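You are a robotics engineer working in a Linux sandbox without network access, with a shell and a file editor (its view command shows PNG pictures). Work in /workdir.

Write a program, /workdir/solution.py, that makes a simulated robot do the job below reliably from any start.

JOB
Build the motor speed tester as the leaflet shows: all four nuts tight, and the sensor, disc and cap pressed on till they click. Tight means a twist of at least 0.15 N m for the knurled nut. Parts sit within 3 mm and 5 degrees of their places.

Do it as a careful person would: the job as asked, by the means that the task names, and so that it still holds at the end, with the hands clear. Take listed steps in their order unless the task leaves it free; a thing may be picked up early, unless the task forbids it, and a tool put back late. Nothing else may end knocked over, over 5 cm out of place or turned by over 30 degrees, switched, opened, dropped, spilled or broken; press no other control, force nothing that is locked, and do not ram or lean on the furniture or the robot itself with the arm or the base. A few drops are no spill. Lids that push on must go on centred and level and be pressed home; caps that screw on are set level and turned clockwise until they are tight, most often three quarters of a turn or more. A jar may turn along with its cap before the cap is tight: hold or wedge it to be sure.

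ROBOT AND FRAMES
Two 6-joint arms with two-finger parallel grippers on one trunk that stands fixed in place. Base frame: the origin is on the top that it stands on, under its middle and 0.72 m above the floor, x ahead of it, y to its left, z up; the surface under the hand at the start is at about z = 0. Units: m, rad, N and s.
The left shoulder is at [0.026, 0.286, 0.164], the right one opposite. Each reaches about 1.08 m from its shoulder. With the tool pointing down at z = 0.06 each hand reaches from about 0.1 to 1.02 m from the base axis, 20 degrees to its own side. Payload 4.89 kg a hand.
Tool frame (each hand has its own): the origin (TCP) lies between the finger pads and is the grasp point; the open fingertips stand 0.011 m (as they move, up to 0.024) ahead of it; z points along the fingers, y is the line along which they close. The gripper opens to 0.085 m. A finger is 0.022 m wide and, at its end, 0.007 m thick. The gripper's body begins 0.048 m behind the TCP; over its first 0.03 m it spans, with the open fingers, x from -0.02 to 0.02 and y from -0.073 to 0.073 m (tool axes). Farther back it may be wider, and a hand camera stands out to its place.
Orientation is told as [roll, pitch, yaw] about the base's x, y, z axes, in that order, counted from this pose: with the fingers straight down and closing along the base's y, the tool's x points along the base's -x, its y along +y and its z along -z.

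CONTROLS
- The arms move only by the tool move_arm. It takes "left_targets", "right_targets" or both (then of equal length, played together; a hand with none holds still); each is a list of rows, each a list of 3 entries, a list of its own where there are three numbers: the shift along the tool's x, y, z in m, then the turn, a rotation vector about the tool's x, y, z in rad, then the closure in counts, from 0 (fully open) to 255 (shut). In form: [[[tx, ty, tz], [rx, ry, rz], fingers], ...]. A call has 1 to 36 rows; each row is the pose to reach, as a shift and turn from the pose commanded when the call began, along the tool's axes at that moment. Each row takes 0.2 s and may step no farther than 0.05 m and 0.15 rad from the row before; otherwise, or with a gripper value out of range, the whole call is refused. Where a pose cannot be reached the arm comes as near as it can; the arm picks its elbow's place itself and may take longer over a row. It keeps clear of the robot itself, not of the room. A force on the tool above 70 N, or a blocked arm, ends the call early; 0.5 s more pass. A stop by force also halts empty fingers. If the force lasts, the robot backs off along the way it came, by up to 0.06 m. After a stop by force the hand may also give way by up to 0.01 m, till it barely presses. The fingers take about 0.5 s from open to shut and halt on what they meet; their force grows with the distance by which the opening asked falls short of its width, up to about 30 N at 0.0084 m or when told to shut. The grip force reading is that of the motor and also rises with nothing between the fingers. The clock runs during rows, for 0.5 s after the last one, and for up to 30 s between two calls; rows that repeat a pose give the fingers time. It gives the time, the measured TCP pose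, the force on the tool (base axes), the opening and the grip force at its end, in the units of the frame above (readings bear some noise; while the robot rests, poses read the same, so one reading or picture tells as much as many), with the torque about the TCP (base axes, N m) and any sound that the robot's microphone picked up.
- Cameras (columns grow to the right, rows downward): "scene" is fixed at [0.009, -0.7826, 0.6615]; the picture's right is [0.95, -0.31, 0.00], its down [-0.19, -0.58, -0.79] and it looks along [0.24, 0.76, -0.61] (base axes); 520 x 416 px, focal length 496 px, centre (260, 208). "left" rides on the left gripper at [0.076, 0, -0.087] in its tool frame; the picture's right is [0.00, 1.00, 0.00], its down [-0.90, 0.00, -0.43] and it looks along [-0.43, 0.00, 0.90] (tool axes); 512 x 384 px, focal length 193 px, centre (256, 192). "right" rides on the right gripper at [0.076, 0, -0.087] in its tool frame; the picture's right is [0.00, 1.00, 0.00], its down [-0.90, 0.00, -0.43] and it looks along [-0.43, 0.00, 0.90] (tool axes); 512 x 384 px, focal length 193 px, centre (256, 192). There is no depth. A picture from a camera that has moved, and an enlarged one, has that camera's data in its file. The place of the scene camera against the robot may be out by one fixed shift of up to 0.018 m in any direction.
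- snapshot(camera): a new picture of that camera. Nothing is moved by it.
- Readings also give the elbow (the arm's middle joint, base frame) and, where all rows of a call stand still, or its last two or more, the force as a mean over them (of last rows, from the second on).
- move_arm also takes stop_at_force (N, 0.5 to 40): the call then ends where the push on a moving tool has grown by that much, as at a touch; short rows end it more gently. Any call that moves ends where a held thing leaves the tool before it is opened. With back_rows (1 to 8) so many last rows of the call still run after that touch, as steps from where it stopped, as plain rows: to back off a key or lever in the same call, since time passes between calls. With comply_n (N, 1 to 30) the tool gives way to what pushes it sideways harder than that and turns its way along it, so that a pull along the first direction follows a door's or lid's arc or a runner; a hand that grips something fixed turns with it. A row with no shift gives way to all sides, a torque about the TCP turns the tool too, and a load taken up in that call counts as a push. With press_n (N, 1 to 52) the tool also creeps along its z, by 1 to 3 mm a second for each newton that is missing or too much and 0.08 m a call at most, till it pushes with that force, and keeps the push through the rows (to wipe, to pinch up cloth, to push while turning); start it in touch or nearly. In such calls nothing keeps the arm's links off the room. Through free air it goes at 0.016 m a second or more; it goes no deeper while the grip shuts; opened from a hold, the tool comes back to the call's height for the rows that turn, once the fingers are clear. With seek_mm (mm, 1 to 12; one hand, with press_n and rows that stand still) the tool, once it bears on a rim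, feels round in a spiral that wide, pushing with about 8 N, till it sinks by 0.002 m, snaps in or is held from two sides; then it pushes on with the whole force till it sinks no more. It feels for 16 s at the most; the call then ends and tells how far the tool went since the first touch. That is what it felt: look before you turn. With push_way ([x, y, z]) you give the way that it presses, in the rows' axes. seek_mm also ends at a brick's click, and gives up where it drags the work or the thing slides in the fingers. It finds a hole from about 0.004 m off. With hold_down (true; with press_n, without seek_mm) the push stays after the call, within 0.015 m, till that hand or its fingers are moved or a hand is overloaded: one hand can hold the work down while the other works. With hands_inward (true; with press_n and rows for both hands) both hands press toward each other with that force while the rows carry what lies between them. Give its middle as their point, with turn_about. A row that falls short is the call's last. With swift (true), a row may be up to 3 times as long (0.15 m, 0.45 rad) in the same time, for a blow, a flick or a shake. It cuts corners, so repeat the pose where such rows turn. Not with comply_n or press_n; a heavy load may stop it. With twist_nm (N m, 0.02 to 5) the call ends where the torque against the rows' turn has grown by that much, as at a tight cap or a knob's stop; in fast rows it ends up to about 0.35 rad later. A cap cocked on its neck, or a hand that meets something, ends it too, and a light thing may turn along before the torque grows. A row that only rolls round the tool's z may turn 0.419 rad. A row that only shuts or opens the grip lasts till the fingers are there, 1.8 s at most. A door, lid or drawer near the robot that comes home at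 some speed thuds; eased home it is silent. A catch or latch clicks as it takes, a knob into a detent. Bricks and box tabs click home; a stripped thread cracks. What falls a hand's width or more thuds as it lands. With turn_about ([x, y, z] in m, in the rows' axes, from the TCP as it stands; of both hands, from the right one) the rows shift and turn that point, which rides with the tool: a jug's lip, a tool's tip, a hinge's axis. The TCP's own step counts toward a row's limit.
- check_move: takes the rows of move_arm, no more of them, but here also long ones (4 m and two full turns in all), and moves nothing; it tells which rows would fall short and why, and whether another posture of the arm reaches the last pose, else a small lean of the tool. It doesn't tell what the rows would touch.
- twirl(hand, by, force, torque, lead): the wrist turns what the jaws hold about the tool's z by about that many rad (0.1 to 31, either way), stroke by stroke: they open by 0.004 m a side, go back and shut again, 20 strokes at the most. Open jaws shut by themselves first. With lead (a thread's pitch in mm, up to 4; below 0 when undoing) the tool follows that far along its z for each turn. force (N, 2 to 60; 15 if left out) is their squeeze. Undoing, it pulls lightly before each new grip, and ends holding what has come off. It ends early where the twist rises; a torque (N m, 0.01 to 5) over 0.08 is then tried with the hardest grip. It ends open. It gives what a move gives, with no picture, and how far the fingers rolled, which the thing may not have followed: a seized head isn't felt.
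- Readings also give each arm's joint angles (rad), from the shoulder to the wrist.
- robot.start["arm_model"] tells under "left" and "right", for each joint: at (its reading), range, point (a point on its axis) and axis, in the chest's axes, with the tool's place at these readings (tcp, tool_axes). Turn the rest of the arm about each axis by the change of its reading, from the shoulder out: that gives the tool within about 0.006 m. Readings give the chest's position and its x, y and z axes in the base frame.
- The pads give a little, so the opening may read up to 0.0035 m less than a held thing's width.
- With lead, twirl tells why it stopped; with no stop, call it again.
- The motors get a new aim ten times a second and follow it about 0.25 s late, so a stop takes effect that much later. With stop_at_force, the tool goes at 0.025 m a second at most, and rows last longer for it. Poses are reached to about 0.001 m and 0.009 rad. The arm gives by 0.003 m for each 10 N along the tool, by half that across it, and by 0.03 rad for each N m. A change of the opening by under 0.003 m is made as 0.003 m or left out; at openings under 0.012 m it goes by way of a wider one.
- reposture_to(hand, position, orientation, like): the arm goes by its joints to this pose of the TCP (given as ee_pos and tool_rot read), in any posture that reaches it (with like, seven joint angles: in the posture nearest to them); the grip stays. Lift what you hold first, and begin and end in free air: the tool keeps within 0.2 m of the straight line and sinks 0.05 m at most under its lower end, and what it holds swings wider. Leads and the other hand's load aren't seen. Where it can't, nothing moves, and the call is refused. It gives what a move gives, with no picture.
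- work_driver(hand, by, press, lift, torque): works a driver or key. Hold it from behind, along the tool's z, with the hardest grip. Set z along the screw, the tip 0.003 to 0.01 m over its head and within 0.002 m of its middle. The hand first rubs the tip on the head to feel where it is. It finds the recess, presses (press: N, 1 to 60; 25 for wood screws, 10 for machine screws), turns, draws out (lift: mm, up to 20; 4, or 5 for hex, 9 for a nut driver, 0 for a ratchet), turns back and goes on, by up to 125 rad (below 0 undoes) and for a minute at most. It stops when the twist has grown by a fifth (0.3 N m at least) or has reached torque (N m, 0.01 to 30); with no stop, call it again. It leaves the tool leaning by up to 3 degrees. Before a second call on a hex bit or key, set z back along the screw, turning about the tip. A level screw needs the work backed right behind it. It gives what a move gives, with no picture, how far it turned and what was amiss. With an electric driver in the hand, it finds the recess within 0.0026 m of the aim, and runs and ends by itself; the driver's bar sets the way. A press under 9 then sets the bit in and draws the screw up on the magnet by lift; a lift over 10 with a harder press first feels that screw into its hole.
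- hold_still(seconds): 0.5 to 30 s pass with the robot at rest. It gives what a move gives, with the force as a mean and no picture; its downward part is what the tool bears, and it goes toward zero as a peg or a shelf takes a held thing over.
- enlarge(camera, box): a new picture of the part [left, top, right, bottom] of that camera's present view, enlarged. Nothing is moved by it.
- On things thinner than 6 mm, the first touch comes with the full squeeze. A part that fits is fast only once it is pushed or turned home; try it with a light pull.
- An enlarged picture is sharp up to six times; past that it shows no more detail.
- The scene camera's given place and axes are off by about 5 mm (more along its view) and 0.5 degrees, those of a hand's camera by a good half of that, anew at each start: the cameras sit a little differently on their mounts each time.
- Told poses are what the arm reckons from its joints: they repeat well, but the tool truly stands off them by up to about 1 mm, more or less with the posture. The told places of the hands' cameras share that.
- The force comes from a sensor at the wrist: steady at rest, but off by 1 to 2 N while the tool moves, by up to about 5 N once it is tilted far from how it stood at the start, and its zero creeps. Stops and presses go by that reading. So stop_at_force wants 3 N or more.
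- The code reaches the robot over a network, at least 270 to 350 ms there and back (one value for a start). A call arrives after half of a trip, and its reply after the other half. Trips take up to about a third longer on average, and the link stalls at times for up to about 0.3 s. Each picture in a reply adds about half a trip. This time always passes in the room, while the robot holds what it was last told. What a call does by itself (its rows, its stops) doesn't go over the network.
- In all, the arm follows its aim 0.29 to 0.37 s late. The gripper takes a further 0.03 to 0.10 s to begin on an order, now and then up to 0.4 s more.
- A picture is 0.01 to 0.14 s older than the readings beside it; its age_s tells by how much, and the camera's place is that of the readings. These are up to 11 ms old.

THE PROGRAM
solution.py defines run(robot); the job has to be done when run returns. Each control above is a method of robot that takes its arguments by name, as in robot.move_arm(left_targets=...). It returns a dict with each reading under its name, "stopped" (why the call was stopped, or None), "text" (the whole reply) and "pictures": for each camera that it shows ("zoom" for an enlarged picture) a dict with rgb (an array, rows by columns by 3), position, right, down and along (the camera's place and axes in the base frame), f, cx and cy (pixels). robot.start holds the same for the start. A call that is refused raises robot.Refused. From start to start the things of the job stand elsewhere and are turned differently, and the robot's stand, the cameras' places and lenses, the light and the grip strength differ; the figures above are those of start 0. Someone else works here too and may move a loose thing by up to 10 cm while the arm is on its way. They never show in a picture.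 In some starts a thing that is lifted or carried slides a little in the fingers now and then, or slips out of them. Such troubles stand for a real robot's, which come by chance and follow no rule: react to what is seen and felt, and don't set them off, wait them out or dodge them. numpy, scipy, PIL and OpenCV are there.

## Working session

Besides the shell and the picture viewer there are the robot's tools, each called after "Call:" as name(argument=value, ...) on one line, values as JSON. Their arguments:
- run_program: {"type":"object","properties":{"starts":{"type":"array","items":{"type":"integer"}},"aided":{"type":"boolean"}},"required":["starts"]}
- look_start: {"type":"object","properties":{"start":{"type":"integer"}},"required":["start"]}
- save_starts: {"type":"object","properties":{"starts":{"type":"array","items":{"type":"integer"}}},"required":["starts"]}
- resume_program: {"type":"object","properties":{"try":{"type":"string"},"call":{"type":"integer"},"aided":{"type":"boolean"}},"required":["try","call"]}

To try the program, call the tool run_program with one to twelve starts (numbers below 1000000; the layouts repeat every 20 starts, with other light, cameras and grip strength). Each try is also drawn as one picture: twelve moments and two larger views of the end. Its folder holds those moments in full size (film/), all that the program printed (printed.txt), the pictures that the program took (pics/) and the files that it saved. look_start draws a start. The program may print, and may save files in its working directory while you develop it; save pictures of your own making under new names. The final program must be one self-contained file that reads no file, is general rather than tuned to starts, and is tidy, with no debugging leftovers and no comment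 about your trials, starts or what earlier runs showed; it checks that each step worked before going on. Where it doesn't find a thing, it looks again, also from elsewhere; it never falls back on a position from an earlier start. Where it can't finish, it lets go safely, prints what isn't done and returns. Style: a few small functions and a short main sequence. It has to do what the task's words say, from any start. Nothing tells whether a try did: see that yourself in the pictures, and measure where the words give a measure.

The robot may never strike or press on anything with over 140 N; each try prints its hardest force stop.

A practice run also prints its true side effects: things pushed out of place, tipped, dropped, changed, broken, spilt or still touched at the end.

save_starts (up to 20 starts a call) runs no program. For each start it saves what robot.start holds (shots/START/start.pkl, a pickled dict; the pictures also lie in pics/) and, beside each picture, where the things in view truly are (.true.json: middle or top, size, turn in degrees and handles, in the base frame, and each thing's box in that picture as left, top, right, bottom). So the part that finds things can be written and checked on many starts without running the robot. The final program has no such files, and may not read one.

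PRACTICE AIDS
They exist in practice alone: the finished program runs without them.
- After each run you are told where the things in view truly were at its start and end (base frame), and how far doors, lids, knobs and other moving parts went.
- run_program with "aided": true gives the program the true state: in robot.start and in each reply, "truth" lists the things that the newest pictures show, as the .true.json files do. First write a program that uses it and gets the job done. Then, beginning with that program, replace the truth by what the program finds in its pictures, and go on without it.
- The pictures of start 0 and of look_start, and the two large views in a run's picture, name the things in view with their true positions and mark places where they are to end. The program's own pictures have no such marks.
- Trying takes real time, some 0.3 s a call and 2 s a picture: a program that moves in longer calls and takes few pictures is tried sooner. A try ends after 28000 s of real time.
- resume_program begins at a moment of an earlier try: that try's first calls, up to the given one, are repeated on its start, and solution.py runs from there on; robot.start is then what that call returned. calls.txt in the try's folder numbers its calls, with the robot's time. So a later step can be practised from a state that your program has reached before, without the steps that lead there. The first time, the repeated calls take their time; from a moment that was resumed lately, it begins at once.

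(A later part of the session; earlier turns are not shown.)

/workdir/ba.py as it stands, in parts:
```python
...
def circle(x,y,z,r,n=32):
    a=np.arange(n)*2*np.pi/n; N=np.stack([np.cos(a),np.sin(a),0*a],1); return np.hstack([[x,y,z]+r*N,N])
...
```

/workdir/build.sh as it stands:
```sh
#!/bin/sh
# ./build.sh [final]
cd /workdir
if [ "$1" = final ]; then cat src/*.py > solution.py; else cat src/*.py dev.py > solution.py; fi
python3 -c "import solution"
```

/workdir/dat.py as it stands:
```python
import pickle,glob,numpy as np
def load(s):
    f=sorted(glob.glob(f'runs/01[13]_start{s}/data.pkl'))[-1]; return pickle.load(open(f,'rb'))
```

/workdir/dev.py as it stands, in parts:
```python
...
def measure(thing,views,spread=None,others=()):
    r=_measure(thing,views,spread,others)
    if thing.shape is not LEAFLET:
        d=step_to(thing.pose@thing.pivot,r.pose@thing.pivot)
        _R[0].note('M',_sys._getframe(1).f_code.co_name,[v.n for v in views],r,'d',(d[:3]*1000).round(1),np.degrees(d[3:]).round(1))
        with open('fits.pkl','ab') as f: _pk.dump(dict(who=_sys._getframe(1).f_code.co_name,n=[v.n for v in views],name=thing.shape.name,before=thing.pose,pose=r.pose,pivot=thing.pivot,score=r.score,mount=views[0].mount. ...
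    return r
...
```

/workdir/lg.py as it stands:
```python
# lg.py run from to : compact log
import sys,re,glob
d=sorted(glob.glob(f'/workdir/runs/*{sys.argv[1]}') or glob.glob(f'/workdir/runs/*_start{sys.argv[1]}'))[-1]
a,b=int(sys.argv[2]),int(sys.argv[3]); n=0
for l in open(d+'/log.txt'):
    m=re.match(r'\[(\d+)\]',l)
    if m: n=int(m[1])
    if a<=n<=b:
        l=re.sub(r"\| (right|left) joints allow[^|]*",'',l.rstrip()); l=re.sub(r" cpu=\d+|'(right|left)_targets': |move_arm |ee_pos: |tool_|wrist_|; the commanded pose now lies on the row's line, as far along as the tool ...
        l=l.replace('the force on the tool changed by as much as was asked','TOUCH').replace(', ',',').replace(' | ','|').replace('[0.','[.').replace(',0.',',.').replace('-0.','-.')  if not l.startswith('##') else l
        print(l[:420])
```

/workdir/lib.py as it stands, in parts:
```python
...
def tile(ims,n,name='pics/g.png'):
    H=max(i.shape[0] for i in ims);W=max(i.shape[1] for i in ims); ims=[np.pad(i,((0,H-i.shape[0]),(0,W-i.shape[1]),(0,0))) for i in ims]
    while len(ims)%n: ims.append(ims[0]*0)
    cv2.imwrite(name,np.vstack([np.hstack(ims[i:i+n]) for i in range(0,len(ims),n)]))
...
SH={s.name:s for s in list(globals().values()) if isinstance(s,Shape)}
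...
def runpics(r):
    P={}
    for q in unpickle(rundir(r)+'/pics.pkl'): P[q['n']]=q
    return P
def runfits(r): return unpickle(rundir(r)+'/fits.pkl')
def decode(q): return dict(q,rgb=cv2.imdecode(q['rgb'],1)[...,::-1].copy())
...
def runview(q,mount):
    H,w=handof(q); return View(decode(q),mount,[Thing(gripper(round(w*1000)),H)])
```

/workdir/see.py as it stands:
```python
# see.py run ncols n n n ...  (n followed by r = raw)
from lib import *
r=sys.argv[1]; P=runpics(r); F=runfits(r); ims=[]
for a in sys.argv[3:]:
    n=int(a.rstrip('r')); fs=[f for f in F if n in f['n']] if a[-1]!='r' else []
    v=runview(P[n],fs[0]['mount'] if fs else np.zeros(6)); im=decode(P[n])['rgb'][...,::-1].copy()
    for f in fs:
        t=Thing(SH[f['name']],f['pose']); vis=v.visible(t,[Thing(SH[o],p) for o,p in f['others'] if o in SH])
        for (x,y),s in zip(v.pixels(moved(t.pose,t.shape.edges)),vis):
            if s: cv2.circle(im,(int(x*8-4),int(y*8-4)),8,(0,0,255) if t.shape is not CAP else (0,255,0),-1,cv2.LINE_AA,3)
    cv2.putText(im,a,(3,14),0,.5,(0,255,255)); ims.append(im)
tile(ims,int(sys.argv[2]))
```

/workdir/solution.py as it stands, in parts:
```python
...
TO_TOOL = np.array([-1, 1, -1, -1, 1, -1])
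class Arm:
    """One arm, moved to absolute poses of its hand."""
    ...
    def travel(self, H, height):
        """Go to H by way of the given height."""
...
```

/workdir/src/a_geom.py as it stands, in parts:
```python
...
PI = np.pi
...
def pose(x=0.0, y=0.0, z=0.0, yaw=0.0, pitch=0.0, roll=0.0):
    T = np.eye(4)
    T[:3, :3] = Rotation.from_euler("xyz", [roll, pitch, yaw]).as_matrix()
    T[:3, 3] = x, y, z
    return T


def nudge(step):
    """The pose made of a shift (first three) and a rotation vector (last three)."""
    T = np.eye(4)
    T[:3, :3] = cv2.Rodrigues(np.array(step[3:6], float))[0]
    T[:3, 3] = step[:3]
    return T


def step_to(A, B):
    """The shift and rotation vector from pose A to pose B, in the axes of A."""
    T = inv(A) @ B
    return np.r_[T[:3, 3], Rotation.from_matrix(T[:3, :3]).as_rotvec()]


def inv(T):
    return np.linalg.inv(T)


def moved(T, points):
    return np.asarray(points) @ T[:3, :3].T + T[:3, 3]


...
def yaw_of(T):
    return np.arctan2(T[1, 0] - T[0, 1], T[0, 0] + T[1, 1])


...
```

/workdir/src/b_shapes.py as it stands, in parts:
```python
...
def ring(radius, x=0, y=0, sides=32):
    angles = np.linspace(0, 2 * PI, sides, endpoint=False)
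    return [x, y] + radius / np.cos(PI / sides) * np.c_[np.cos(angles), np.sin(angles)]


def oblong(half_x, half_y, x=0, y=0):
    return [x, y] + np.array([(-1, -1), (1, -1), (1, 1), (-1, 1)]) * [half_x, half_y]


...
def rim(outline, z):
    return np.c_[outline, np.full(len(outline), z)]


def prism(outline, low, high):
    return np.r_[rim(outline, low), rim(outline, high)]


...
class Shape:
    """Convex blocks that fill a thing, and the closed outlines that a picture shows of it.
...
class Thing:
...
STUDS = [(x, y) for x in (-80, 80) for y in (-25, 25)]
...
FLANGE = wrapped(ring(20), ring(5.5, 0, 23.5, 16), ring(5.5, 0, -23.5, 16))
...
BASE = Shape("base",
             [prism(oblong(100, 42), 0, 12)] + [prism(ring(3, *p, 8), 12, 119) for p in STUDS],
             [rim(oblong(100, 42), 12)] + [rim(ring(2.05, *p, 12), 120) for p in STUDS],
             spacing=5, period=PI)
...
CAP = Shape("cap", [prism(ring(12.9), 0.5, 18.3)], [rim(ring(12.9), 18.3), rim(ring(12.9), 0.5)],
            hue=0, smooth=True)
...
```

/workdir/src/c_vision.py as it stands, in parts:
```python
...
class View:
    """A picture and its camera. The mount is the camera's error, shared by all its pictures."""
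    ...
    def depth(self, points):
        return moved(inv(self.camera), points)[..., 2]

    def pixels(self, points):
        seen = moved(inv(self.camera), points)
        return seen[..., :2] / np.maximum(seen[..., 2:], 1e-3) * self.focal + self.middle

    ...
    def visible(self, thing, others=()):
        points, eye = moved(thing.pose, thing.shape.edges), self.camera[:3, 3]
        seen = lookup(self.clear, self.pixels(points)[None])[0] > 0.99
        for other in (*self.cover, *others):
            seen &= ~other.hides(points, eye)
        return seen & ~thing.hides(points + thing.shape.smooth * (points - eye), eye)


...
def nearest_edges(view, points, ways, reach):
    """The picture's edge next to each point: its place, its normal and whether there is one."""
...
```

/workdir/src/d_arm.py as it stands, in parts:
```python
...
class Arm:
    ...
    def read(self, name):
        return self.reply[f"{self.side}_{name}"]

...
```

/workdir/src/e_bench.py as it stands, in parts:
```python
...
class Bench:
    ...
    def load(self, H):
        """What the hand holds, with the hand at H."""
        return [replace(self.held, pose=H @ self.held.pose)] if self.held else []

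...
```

View /workdir/pics/g.png

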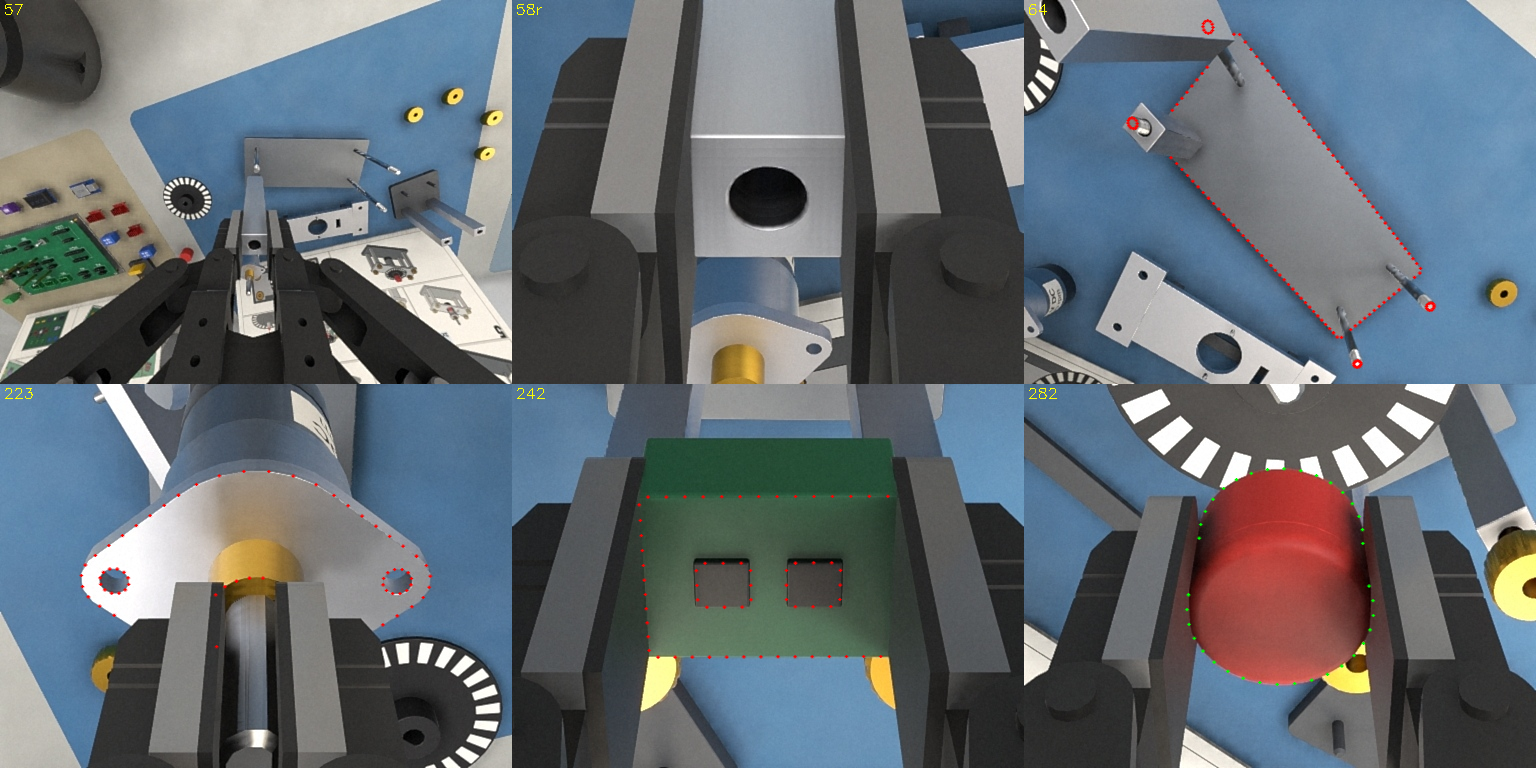

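```bash
cd /workdir && cat > metro.py <<'E'
from lib import *
from scipy.optimize import least_squares
def metro(make,p0,items,sig,leeways=(.001,.0006,.0004,.0003)):
    """make(p)->Shape ; items [(view,pose,pivot,others)] ; sig per-view pose sigma"""
    p=np.array(p0,float); st=np.zeros((len(items),6)); sig=np.array(sig); fr=sig>0
    for lw in leeways:
        sh=make(p); obs=[]
        for (v,P,piv,oth),s in zip(items,st):
            t=Thing(sh,P@piv@nudge(s)@inv(piv)); seen=v.visible(t,oth); idx=np.flatnonzero(seen)
            sc=v.focal/v.depth(moved(t.pose,sh.edges[idx].mean(0)))
            at,ac,ok=nearest_edges(v,moved(t.pose,sh.edges[idx]),sh.ways[idx]@t.pose[:3,:3].T,1+lw*sc); obs.append((idx[ok],at[ok],ac[ok],sc))
        E0=sh.edges; dE=[]
        for k in range(len(p)):
            e=make(p+1e-3*np.eye(len(p))[k]).edges; dE.append((e-E0)/1e-3)
        dE=np.array(dE)
        def f(x):
            E=E0+np.tensordot(x[:len(p)],dE,1); S=np.zeros_like(st); S[:,fr]=x[len(p):].reshape(len(items),-1)*sig[fr]
            return np.concatenate([((v.pixels(moved(P@piv@nudge(s)@inv(piv),E[i]))-at)*ac).sum(1)/sc/1e-4 for (v,P,piv,_),s,(i,at,ac,sc) in zip(items,S,obs)]+[x[len(p):]*.5,x[:len(p)]*.05])
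        r=least_squares(f,np.r_[np.zeros(len(p)),(st[:,fr]/sig[fr]).ravel()],loss='cauchy')
        p=p+r.x[:len(p)]; st[:,fr]=r.x[len(p):].reshape(len(items),-1)*sig[fr]
    return p,st,np.median(abs(r.fun))*.1
if __name__=='__main__':
    items=[]
    for r in ('015_start7','015_start13'):
        P=runpics(r)
        for f in runfits(r):
            if f['who']=='calibrate': items.append((runview(P[f['n'][0]],np.zeros(6)),f['pose'],pose(),[]))
    for s in range(40,58,2):
        D=load(s); t,p,z=[l for l in D['looks'] if l[0]['name']=='steel base'][0]; v=View(z,np.zeros(6))
        items.append((v,measure(Thing(BASE,pose(*t['centre'][:2],0,np.radians(t['yaw']))),[v],(0.01, 0.01, 0.012, 0.01, 0.01, 0.06)).pose,pose(),[]))
    mk=lambda p:Shape('b',[prism(oblong(p[0],p[1]),0,p[2])]+[prism(ring(3,*q,8),12,119) for q in STUDS],[rim(oblong(p[0],p[1]),p[2])]+[rim(ring(p[3],*q,12),120) for q in STUDS],spacing=5.07)
    p,st,m=metro(mk,[100,42,13,2.05],items,[.01]*3+[.02]*3); print(p,m); print((st*1000).round(1)[:8])
E
python3 metro.py
```

```text
[99.92   41.9309 12.9119  2.0028] 0.06588246140396181
[[ 0.   0.  -0.3  0.4  0.3 -0.1]
 [ 0.   0.  -0.4  0.3  0.8  0.1]
 [ 0.   0.  -0.3  0.6  0.3 -0.1]
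 [ 0.  -0.  -0.3 -0.4  0.   0.1]
 [ 0.   0.  -0.2  0.5  0.1  0.1]
 [-0.   0.  -0.2  0.2  0.5 -0.1]
 [ 0.   0.  -0.3  0.   0.3  0.3]
 [ 0.  -0.  -0.2 -0.1  0.3  0.2]]
```

```bash
cd /workdir && python3 - <<'E'
p='src/b_shapes.py'; s=open(p).read()
s=s.replace("[prism(oblong(100, 42), 0, 12)] + [prism(ring(3, *p, 8), 12, 119) for p in STUDS]","[prism(oblong(100, 42), 0, 13)] + [prism(ring(3, *p, 8), 13, 119) for p in STUDS]")
s=s.replace("[rim(oblong(100, 42), 12)] + [rim(ring(2.05, *p, 12), 120) for p in STUDS]","[rim(oblong(99.9, 41.9), 13)] + [rim(ring(2, *p, 12), 120) for p in STUDS]")
open(p,'w').write(s)
E
cat > t12.py <<'E'
from lib import *
from scipy.optimize import least_squares
for r in ('015_start7','015_start13'):
    P=runpics(r); F=runfits(r); mount=np.zeros(6); V=[];C=[]
    for f in F:
        if f['who']=='calibrate' or (f['who']=='inspect' and f['name']=='base' and f['n'][0]<50):
            v=runview(P[f['n'][0]],mount); V.append(v); C.append(measure(Thing(BASE,f['pose']),[v],(0.01, 0.01, 0.012, 0.01, 0.01, 0.06)))
    W=[v.pixels(moved(c.pose,BASE.edges)) for v,c in zip(V,C)]; P0=pose(*C[0].pose[:2,3],0,yaw_of(C[0].pose))
    for tl in (1e-6,.01):
        def f(x):
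            mount[:]=x[:6]; return np.r_[np.concatenate([(v.pixels(moved(P0@nudge(x[6:]),BASE.edges))-w).ravel()/v.focal*200 for v,w in zip(V,W)]),x[8]/1e-6,x[9:11]/tl]
        x=least_squares(f,np.zeros(12),x_scale=1e-3).x; print(r,(x*1000).round(1),np.sqrt((f(x)**2).mean()).round(3))
        for v,c in zip(V,C):
            m=measure(Thing(BASE,P0@nudge(x[6:])),[v],(0.01, 0.01, 0.012, 0.01, 0.01, 0.06)); 
            if tl>1e-3: print('   ',(step_to(P0@nudge(x[6:])@pose(z=.12),m.pose@pose(z=.12))*1000).round(1))
        for g in F:
            if g['who']=='measure_held' and g['name'] in('top plate','disc'):
                v=runview(P[g['n'][0]],mount); m=measure(Thing(SH[g['name']],g['before'],0,g['pivot']),[v],(.003,.003,.003,.02,.05,.03))
                print('  held',g['name'],(step_to(g['before']@g['pivot'],m.pose@g['pivot'])*1000).round(1))
E
python3 t12.py
```

```text
015_start7 [ 0.1 -1.6  1.3 -2.4 -5.5  5.5 -0.8 -0.5  0.   0.   0.  -6.7] 0.118
  held top plate [-0.3 -0.3 -0.2  1.  -2.7 -4.3]
015_start7 [-0.  -1.2  1.4 -1.  -5.5  6.5 -0.8 -0.4  0.   2.7  0.8 -7.7] 0.095
    [ 0.   0.1  0.  -0.5  0.3 -0.5]
    [-0.1  0.2  0.3 -0.6 -0.8  0.2]
    [-0.   0.1  0.2  1.8  1.   0.2]
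    [-0.  -0.  -0.1 -0.1 -0.1  0.2]
    [-0.2 -0.1 -0.1  0.5 -0.6 -0.1]
    [ 0.1  0.   0.1 -0.9  0.3 -0.6]
    [ 0.2 -0.1 -0.  -0.4 -0.1 -0.2]
  held top plate [-0.1 -0.5 -0.3  1.3 -1.4 -5.3]
015_start13 [ 0.9  1.2  3.4 -1.9 -0.1  0.3  3.  -1.4 -0.  -0.  -0.  -0.1] 0.057
  held top plate [ 0.1  0.5  0.2  3.4 -0.4 -7.7]
  held disc [-0.5  0.7 -0.6 -1.1  1.9  5.6]
015_start13 [ 0.9  1.1  3.4 -2.2 -0.4  1.3  3.  -1.4 -0.  -0.2 -0.7 -1.2] 0.055
    [-0.   0.   0.1 -0.4  0.1 -0.2]
    [-0.  -0.1  0.2  0.4 -1.   0.1]
    [ 0.   0.   0.  -0.  -0.5 -0.2]
    [-0.   0.   0.   0.2 -0.1 -0.2]
    [-0.1  0.1 -0.2  0.3 -0.2 -0.1]
    [ 0.1 -0.1 -0.1  0.   0.4  0.5]
    [-0.   0.  -0.1 -0.2  0.7  0. ]
  held top plate [ 0.1  0.4  0.2  3.5 -0.6 -8.7]
  held disc [-0.6  0.6 -0.6 -0.9  1.6  4.5]
```

```bash
cd /workdir && cat > x_servo.py <<'E'

import pickle
def run(robot):
    side='right'; a=Arm(robot,side); a.opening=.04
    a.travel(pose(.33,-.2,.26,-.3),.26)
    dice=np.random.default_rng(0); out=[]; C=pose()
    def mv(kind,steps,**o):
        nonlocal C
        r=robot.move_arm(right_targets=[[list(s[:3]*TO_TOOL[:3]),list(s[3:]*TO_TOOL[3:]),135] for s in steps],**o); a.reply=r; H1=a.hand; j=a.read('joint angles')
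        C=C@nudge(steps[-1])
        a.reply=robot.hold_still(seconds=1) if kind.endswith('h') else r
        out.append((kind,steps[-1],C,H1,a.hand,j,a.read('joint angles')))
    out.append(('0',np.zeros(6),C,a.hand,a.hand,0,0))
    for k in range(24):
        s=np.array([0,0,(-1)**k*-.02+dice.uniform(-.003,.003),0,0,0]); mv('vh' if k<8 else 'v',[s,s])
    for k in range(12):
        s=np.array([0,0,(-1)**k*-.02+dice.uniform(-.003,.003),0,0,0]); mv('slow',[s*f for f in(.2,.4,.6,.8,1,1)])
    for k in range(12):
        s=np.array([0,0,(-1)**k*-.02+dice.uniform(-.003,.003),0,0,0]); mv('guard',[s,s],stop_at_force=6)
    for d in (.0003,.0006,.0012):
        for k in range(8): s=np.array([d*(1 if k<5 else -1),0,0,0,0,0]); mv(f'x{d}',[s,s])
    for k in range(12):
        s=np.array([dice.uniform(-.0005,.0005),dice.uniform(-.0005,.0005),0,0,0,0]); u=s+[0,0,.003,0,0,0]; mv('dither',[u,u,s,s])
    pickle.dump(out,open('servo.pkl','wb'))
E
cat src/a_*.py src/b_*.py src/c_*.py src/d_*.py x_servo.py > solution.py
```

```text
(no output)
```

Call:
resume_program(try="015_start7", call=2)

```text
start 7: the program ran to its end; ended at 157 s after 93 calls; force stops 0; side effects: none; picture: runs/016_start7/film.png
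truly, at the start (base frame, m): steel base middle [0.362, -0.123, 0.06], turned -92.0 degrees; square post middle [0.336, 0.13, 0.053], turned -125.0 degrees; square post middle [0.373, 0.105, 0.053], turned -125.0 degrees; square post middle [0.311, 0.093, 0.053], turned -125.0 degrees; square post middle [0.348, 0.068, 0.053], turned -125.0 degrees; top plate middle [0.249, -0.072, 0.008], turned 89.0 degrees; test motor middle [0.594, -0.378, 0.059], turned -80.0 degrees; speed sensor middle [0.475, -0.204, 0.01], turned -121.0 degrees; striped disc middle [0.348, -0.334, 0.009], turned -97.0 degrees; shaft cap middle [0.203, -0.237, 0.01], turned 92.0 degrees; knurled nut middle [0.21, 0.067, 0.007], turned 176.0 degrees; knurled nut middle [0.473, 0.026, 0.007], turned 37.0 degrees; knurled nut middle [0.514, 0.17, 0.007], turned -8.0 degrees; knurled nut middle [0.207, 0.143, 0.007], turned -110.0 degrees; fuse middle [0.491, -0.508, 0.016], turned -90.0 degrees; speed tester leaflet middle [0.619, -0.096, 0.133], turned -89.0 degrees
truly, at the end (base frame, m): steel base middle [0.362, -0.123, 0.06], turned -92.0 degrees; square post middle [0.336, 0.13, 0.053], turned -125.0 degrees; square post middle [0.373, 0.105, 0.053], turned -125.0 degrees; square post middle [0.311, 0.093, 0.053], turned -125.0 degrees; square post middle [0.348, 0.068, 0.053], turned -125.0 degrees; top plate middle [0.249, -0.072, 0.008], turned 89.0 degrees; test motor middle [0.594, -0.378, 0.059], turned -80.0 degrees; speed sensor middle [0.475, -0.204, 0.01], turned -121.0 degrees; striped disc middle [0.348, -0.334, 0.009], turned -97.0 degrees; shaft cap middle [0.203, -0.237, 0.01], turned 92.0 degrees; knurled nut middle [0.21, 0.067, 0.007], turned 176.0 degrees;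 knurled nut middle [0.473, 0.026, 0.007], turned 37.0 degrees; knurled nut middle [0.514, 0.17, 0.007], turned -8.0 degrees; knurled nut middle [0.207, 0.143, 0.007], turned -110.0 degrees; plate rest middle [0.47, -0.1, 0.006], turned -90.0 degrees; speed tester leaflet middle [0.619, -0.096, 0.133], turned -89.0 degrees
```

```bash
cd /workdir && cat > t13.py <<'E'
from lib import *
O=pickle.load(open('runs/016_start7/servo.pkl','rb')); H0=O[0][3]
for i,(k,s,C,H1,H2,j,j2) in enumerate(O[1:]):
    if i%2 and k in('v','slow','guard'): continue
    e=step_to(H0@C,H1)*1000; print(k,(s[:3]*1000).round(1),'err',e[:3].round(1),e[3:].round(0),'drift %.1f'%(1000*abs(step_to(H1,H2)[:3]).max()) if k=='vh' else '',np.degrees(np.delete(j,2)).round(2) if k[0] in'xd' or k=='vh' else '')
E
python3 t13.py
```

```text
vh [  0.    0.  -19.2] err [ 0.  -0.2  0.2] [-0.  0.  0.] drift 0.2 [ 16.62 -22.52 123.3  100.61  90.13  33.92]
vh [ 0.   0.  18.6] err [ 0.3 -0.1  0.6] [ 1. -2. -0.] drift 0.1 [ 16.62 -23.09 120.89  97.8   90.13  33.92]
vh [  0.    0.  -22.8] err [-0.1  0.2  0.3] [ 1. -2. -0.] drift 0.1 [ 16.62 -22.52 123.87 101.41  90.13  33.92]
vh [ 0.   0.  17.1] err [-0.3 -0.4  0.4] [ 1. -2. -0.] drift 0.1 [ 16.62 -22.98 121.7   98.72  90.13  33.92]
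vh [  0.    0.  -18.1] err [-0.1  0.   0. ] [ 1. -2. -0.] drift 0.1 [ 16.62 -22.52 124.1  101.59  90.13  33.92]
vh [ 0.   0.  22.5] err [-0.5 -0.4  0.2] [ 1. -2. -0.] drift 0.1 [ 16.62 -23.09 121.18  97.98  90.13  33.92]
vh [  0.    0.  -19.4] err [ 0.3 -0.6  0.1] [ 1. -2. -0.] drift 0.1 [ 16.5  -22.57 123.7  101.13  90.13  33.8 ]
vh [ 0.   0.  21.4] err [ 0.1 -0.6  0.1] [ 1. -2. -0.] drift 0.1 [ 16.5  -23.2  120.89  97.69  90.13  33.8 ]
v [  0.    0.  -19.7] err [ 0.2 -0.5  0.3] [ 1. -2. -0.]  
v [  0.    0.  -18.1] err [ 0.3 -0.5 -0.1] [ 1. -2. -0.]  
v [  0.    0.  -17.9] err [ 0.6 -0.3  0.1] [ 1. -2. -0.]  
v [  0.    0.  -18.6] err [ 0.4 -0.5  0.1] [ 1. -2. -0.]  
v [  0.    0.  -17.8] err [-0.3  0.1  0. ] [ 1. -2. -0.]  
v [  0.    0.  -21.2] err [-0.2 -0.8 -0. ] [ 1. -2. -0.]  
v [  0.    0.  -22.8] err [-0.  -0.5  0.3] [ 1. -2. -0.]  
v [  0.   0. -19.] err [-0.2 -0.3 -0. ] [ 1. -2. -0.]  
slow [  0.    0.  -19.3] err [ 0.   0.2 -0.6] [ 1. -2. -0.]  
slow [  0.   0. -17.] err [ 0.3 -0.3 -0.3] [ 1. -2. -0.]  
slow [  0.    0.  -18.9] err [ 0.5 -0.   0.2] [ 1. -2. -0.]  
slow [  0.    0.  -18.9] err [0.3 0.  0.5] [ 1. -2. -0.]  
slow [  0.    0.  -22.2] err [ 0.1 -0.1 -0.2] [ 1. -2. -0.]  
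slow [  0.    0.  -19.8] err [ 0.1 -0.1  0.1] [ 1. -2. -0.]  
guard [  0.    0.  -20.1] err [ 0.2 -0.  -0.3] [ 1. -2. -0.]  
guard [  0.    0.  -17.4] err [ 0.1 -0.  -0.2] [ 1. -2. -0.]  
guard [  0.    0.  -19.6] err [ 0.   0.  -0.2] [ 1. -2. -0.]  
guard [  0.    0.  -19.4] err [-0.1 -0.3 -0. ] [ 1. -2. -0.]  
guard [  0.    0.  -20.7] err [-0.3 -0.1 -0.1] [ 1. -2. -0.]  
guard [  0.    0.  -21.6] err [-0.  -0.4  0.4] [ 1. -2. -0.]  
x0.0003 [0.3 0.  0. ] err [ 0.5 -0.2 -0.5] [ 1. -2. -0.]  [ 16.5  -23.2  119.69  96.49  90.13  33.8 ]
x0.0003 [0.3 0.  0. ] err [ 0.2 -0.2 -0.5] [ 1. -2. -0.]  [ 16.5  -23.2  119.69  96.49  90.13  33.8 ]
x0.0003 [0.3 0.  0. ] err [-0.1 -0.2 -0.5] [ 1. -2. -0.]  [ 16.5  -23.2  119.69  96.49  90.13  33.8 ]
x0.0003 [0.3 0.  0. ] err [ 0.5 -0.6 -0.3] [ 1. -2. -0.]  [ 16.39 -23.2  119.69  96.49  90.13  33.69]
x0.0003 [0.3 0.  0. ] err [ 0.1 -0.7 -0.3] [ 1. -2. -0.]  [ 16.39 -23.2  119.69  96.49  90.13  33.69]
x0.0003 [-0.3  0.   0. ] err [ 0.4 -0.7 -0.3] [ 1. -2. -0.]  [ 16.39 -23.2  119.69  96.49  90.13  33.69]
x0.0003 [-0.3  0.   0. ] err [ 0.7 -0.7 -0.3] [ 1. -2. -0.]  [ 16.39 -23.2  119.69  96.49  90.13  33.69]
x0.0003 [-0.3  0.   0. ] err [-0.1 -0.2 -0.4] [ 1. -2. -0.]  [ 16.5  -23.2  119.81  96.49  90.13  33.8 ]
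x0.0006 [0.6 0.  0. ] err [ 0.4 -0.7 -0.6] [ 1. -2. -0.]  [ 16.39 -23.2  119.69  96.49  90.13  33.69]
x0.0006 [0.6 0.  0. ] err [-0.2 -0.7 -0.6] [ 1. -2. -0.]  [ 16.39 -23.2  119.69  96.49  90.13  33.69]
x0.0006 [0.6 0.  0. ] err [ 0.2  0.2 -0.4] [ 1. -2. -0.]  [ 16.39 -22.98 119.58  96.6   90.13  33.69]
x0.0006 [0.6 0.  0. ] err [-0.4  0.2 -0.5] [ 1. -2. -0.]  [ 16.39 -22.98 119.58  96.6   90.13  33.69]
x0.0006 [0.6 0.  0. ] err [-0.  -0.2 -0.6] [ 1. -2. -0.]  [ 16.21 -22.92 119.58  96.72  90.13  33.52]
x0.0006 [-0.6  0.   0. ] err [ 0.6 -0.2 -0.6] [ 1. -2. -0.]  [ 16.27 -22.92 119.58  96.72  90.13  33.52]
x0.0006 [-0.6  0.   0. ] err [ 0.3 -0.  -0.5] [ 1. -2. -0.]  [ 16.39 -22.98 119.58  96.6   90.13  33.69]
x0.0006 [-0.6  0.   0. ] err [-0.2 -0.6 -0.6] [ 1. -2. -0.]  [ 16.39 -23.2  119.69  96.6   90.13  33.69]
x0.0012 [1.2 0.  0. ] err [ 0.3  0.1 -0.5] [ 1. -2. -0.]  [ 16.27 -22.98 119.58  96.72  90.13  33.52]
x0.0012 [1.2 0.  0. ] err [ 0.1 -0.5 -0.7] [ 1. -2. -0.]  [ 16.1  -22.92 119.58  96.72  90.13  33.4 ]
x0.0012 [1.2 0.  0. ] err [0.2 0.2 0.2] [ 1. -2. -0.]  [ 16.1  -22.69 119.4   96.6   90.13  33.4 ]
x0.0012 [1.2 0.  0. ] err [-0.1 -0.2  0.2] [ 1. -2. -0.]  [ 15.99 -22.69 119.29  96.72  90.13  33.29]
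x0.0012 [1.2 0.  0. ] err [-0.3 -0.3  0.4] [ 1. -2. -0.]  [ 15.81 -22.57 119.29  96.72  90.13  33.17]
x0.0012 [-1.2  0.   0. ] err [-0.1 -0.2 -0. ] [ 1. -2. -0.]  [ 15.99 -22.69 119.4   96.72  90.13  33.29]
x0.0012 [-1.2  0.   0. ] err [0.1 0.3 0.1] [ 1. -2. -0.]  [ 16.1  -22.69 119.4   96.6   90.13  33.4 ]
x0.0012 [-1.2  0.   0. ] err [-0.1 -0.5  0.3] [ 1. -2. -0.]  [ 16.1  -22.92 119.52  96.6   90.13  33.4 ]
dither [-0.4  0.3  0. ] err [-0.1 -0.7  0.2] [ 1. -2. -0.]  [ 16.21 -22.92 119.52  96.6   90.13  33.52]
dither [ 0.3 -0.3  0. ] err [-0.4 -0.3  0.2] [ 1. -2. -0.]  [ 16.21 -22.92 119.52  96.6   90.13  33.52]
dither [ 0.4 -0.4  0. ] err [ 0.2  0.  -0. ] [ 1. -2. -0.]  [ 16.1  -22.92 119.52  96.6   90.13  33.4 ]
dither [-0.2 -0.3  0. ] err [ 0.3 -0.7 -0.1] [ 1. -2. -0.]  [ 15.99 -22.98 119.58  96.6   90.13  33.29]
dither [-0.   0.3  0. ] err [ 0.9  0.  -0.1] [ 1. -2. -0.]  [ 16.1  -22.8  119.52  96.6   90.13  33.4 ]
dither [-0.3 -0.4  0. ] err [ 0.   0.1 -0.3] [ 1. -2. -0.]  [ 16.1  -22.98 119.58  96.6   90.13  33.4 ]
dither [-0.1 -0.3  0. ] err [ 0.1  0.3 -0.3] [ 1. -2. -0.]  [ 16.1  -22.98 119.58  96.6   90.13  33.4 ]
dither [-0.4  0.1  0. ] err [ 0.7  0.3 -0.3] [ 1. -2. -0.]  [ 16.1  -22.98 119.58  96.6   90.13  33.4 ]
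dither [-0.2  0.2  0. ] err [-0.1  0.5 -0.2] [ 1. -2. -0.]  [ 16.21 -22.98 119.58  96.6   90.13  33.52]
dither [-0.3  0.4  0. ] err [ 0.3  0.1 -0.2] [ 1. -2. -0.]  [ 16.21 -22.98 119.58  96.6   90.13  33.52]
dither [-0.1 -0.4  0. ] err [ 0.4 -0.4 -0.3] [ 1. -2. -0.]  [ 16.1  -23.09 119.69  96.49  90.13  33.4 ]
dither [0.1 0.4 0. ] err [ 0.6  0.1 -0.2] [ 1. -2. -0.]  [ 16.21 -22.98 119.58  96.6   90.13  33.52]
```

```bash
cd /workdir
cat > t14.py <<'E'
from lib import *
ims=[]
for r,m,names in (('015_start13',[.9,1.2,3.4,-1.9,-.1,.3],('post','nut','motor','sensor','cap')),('015_start7',[.1,-1.6,1.3,-2.4,-5.5,5.5],('post',))):
    P=runpics(r); F=runfits(r); mount=np.array(m)/1000
    for name in names:
        g=[g for g in F if g['who']=='measure_held' and g['name']==name][0]; q=P[g['n'][0]]; v=runview(q,mount); v.cover=[]
        im=decode(q)['rgb'][...,::-1].copy(); t=Thing(SH[name],g['before'])
        for (x,y),s in zip(v.pixels(moved(t.pose,t.shape.edges)),v.visible(t)):
            if s: cv2.circle(im,(int(x*8-4),int(y*8-4)),10,(0,0,255) if t.shape is not CAP else (0,255,0),-1,cv2.LINE_AA,3)
        ims.append(im)
tile(ims,3)
E
python3 t14.py
```

```text
(no output)
```

View /workdir/pics/g.png

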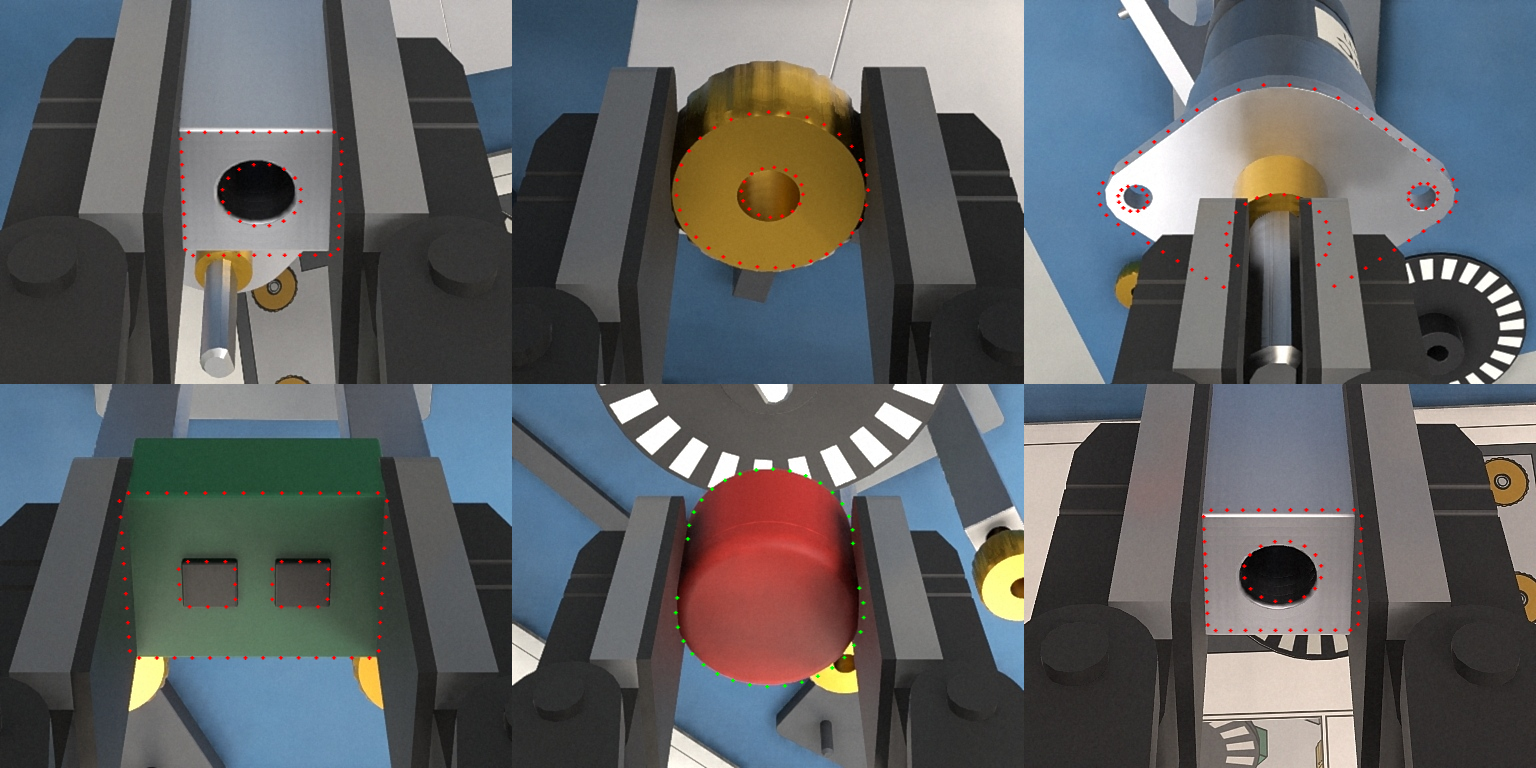

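```bash
cd /workdir && cat > t15.py <<'E'
from metro import *
M={'015_start13':[.9,1.2,3.4,-1.9,-.1,.3],'015_start7':[.1,-1.6,1.3,-2.4,-5.5,5.5]}
def items(name,who):
    out=[]
    for r,m in M.items():
        P=runpics(r)
        for g in runfits(r):
            if g['name']==name and g['who'] in who and g['score']>.4 and not (g['who']=='inspect' and g['pose'][2,3]>.03):
                v=runview(P[g['n'][0]],np.array(m)/1000); t=Thing(SH[name],g['before'] if g['who']=='measure_held' else g['pose'],0,g['pivot'])
                t=measure(t,[v],(.002,.002,0,0,0,min(.02,t.shape.period))); out.append((v,t.pose,g['pivot'],[]))
    return out
def fl(p): 
    a=np.linspace(-1,1,9)
    # flange: big arcs, tangent lines, ear arcs
    t=np.arcsin((p[0]-p[1])/p[2]); big=np.c_[np.cos(a*t),np.sin(a*t)]*p[0]; e=PI/2+a[::2]*(PI/2-t); ear=np.c_[np.cos(e),np.sin(e)]*p[1]+[0,p[2]]
    return np.r_[big,ear,-big,-ear]
mk={'post':(lambda p:Shape('p',[prism(oblong(7.5,7.5),0,90)],[rim(oblong(p[0],p[1]),90),rim(ring(p[2],sides=16),90)],spacing=1.45),[7.25,7.25,3.75]),
'nut':(lambda p:Shape('n',[prism(ring(11,sides=16),0,14)],[rim(ring(p[0]),14),rim(ring(p[1],sides=16),14)]),[10.2,3.3]),
'sensor':(lambda p:Shape('s',[prism(oblong(11,14),7,19)],[rim(oblong(p[0],p[1]),p[2]),rim(oblong(p[3],p[4],0,p[5]),p[6]),rim(oblong(p[3],p[4],0,-p[5]),p[6])],spacing=1.97),[10.8,13.8,19,3,3,5,20]),
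'motor':(lambda p:Shape('m',[prism(FLANGE,71,75.5),prism(ring(7.75,sides=12),76,87.5),prism(ring(5,sides=12),88,117)],[rim(fl(p),p[3]),rim(ring(p[4],0,p[5],12),p[3]),rim(ring(p[4],0,-p[5],12),p[3]),rim(ring(p[6],sides=24),p[7])],spacing=2.9),[19.8,5.3,23.3,76,2.4,23.3,7.75,88]),
'cap':(lambda p:Shape('c',[prism(ring(p[0]),p[1],p[2])],[rim(ring(p[0]),p[2]),rim(ring(p[0]),p[1])],smooth=True),[12.9,.5,18.3]),
}
for name,(f,p0) in mk.items():
    for who in (('measure_held',),('pick','inspect'),('measure_held','pick','inspect')):
        it=items(name,who); p,st,m=metro(f,p0,it,[.002,.002,.0002,0,0,.02]); print(name,who,len(it),p.round(2),round(m,3))
E
python3 t15.py
```

```text
post ('measure_held',) 8 [7.09 7.13 3.73] 0.024
post ('pick', 'inspect') 16 [7.38 7.4  3.74] 0.024
post ('measure_held', 'pick', 'inspect') 24 [7.37 7.39 3.75] 0.025
nut ('measure_held',) 8 [10.22  3.34] 0.018
nut ('pick', 'inspect') 16 [10.24  3.3 ] 0.02
nut ('measure_held', 'pick', 'inspect') 24 [10.23  3.31] 0.022
sensor ('measure_held',) 1 [10.79 13.44 19.17  3.23  3.05  5.   19.82] 0.01
sensor ('pick', 'inspect') 2 [11.09 14.17 16.37  3.13  3.07  5.05 17.21] 0.02
sensor ('measure_held', 'pick', 'inspect') 3 [11.08 14.16 16.46  3.19  3.09  5.08 17.13] 0.02
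motor ('measure_held',) 1 [19.5   5.1  23.22 76.54  2.28 22.86  6.89 86.86] 0.025
motor ('pick', 'inspect') 3 [19.83  5.24 23.58 75.42  2.32 23.26  7.87 87.35] 0.026
motor ('measure_held', 'pick', 'inspect') 4 [20.12  5.24 24.02 72.68  2.35 23.55  8.   84.89] 0.02
cap ('measure_held',) 1 [12.57  0.27 18.53] 0.042
cap ('pick', 'inspect') 2 [12.69  3.24 19.95] 0.026
cap ('measure_held', 'pick', 'inspect') 3 [12.77  1.67 18.75] 0.032
```

```bash
cd /workdir && cat > t16.py <<'E'
from metro import *
exec(open('t15.py').read().split('def fl(p)')[1].split('mk={')[0].join(['def fl(p)','']))
I={}
for s in range(40,58):
    D=load(s); t,p,z=[l for l in D['looks'] if l[0]['name']=='steel base'][0]; v=View(z,np.zeros(6))
    dz=measure(Thing(BASE,pose(*t['centre'][:2],0,np.radians(t['yaw']))),[v],(0.01, 0.01, 0.012, 0.01, 0.01, 0.06)).pose[2,3]
    mount=np.array([0,0,dz/.9,0,0,0])
    for t,p,z in D['looks']:
        if t['name'] in('test motor','speed sensor','shaft cap','top plate','striped disc') and t['tilt']==0:
            v=View(z,mount); m=measure(Thing(NAMES[t['name']],pose(*t['centre'][:2],t['foot_top_z'][0],np.radians(t['yaw']))),[v],(.008,.008,0,0,0,.03))
            I.setdefault(t['name'],[]).append((v,m.pose,pose(),[]))
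mk={
'speed sensor':(lambda p:Shape('s',[prism(oblong(11,14),7,19)],[rim(oblong(p[0],p[1]),19),rim(oblong(p[2],p[3],0,p[4]),20),rim(oblong(p[2],p[3],0,-p[4]),20)],spacing=1.97),[10.9,13.9,3.1,3.1,5]),
'test motor':(lambda p:Shape('m',[prism(FLANGE,71,75.5),prism(ring(7.75,sides=12),76,87.5),prism(ring(5,sides=12),88,117)],[rim(fl(p),76),rim(ring(p[3],0,p[4],12),76),rim(ring(p[3],0,-p[4],12),76),rim(ring(p[5],sides=24),p[6])],spacing=2.9),[19.8,5.3,23.3,2.4,23.3,7.75,88]),
'shaft cap':(lambda p:Shape('c',[prism(ring(p[0]),.5,p[1])],[rim(ring(p[0]),p[1]),rim(ring(p[0]),.5)],smooth=True),[12.9,18.3]),
'top plate':(lambda p:Shape('p',[prism(oblong(94,37),0,8)],[rim(np.r_[(r:=np.array([(p[0],p[1]),(p[2],p[1]),(p[2],p[3]),(-p[2],p[3]),(-p[2],p[1]),(-p[0],p[1])])),-r],8),rim(ring(p[4]),8),rim(oblong(p[5],p[6],p[7]),8)]+[rim(ring(p[8],*q,12),8) for q in STUDS],spacing=3.9),[94,37,66,29,19.1,4.3,10.3,-39,3.65]),
}
for name,(f,p0) in mk.items():
    p,st,m=metro(f,p0,I[name],[.002,.002,.0003,0,0,.02]); print(name,len(I[name]),p.round(2),round(m,3))
E
python3 t16.py
```

```text
speed sensor 18 [10.96 13.96  3.05  3.05  4.99] 0.04
test motor 18 [19.86  5.25 23.59  2.34 23.3   7.88 88.34] 0.032
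shaft cap 18 [13.   14.99] 0.042
top plate 17 [ 93.97  37.05  65.95  29.09  18.98   4.22  10.16 -39.01   3.54] 0.056
```

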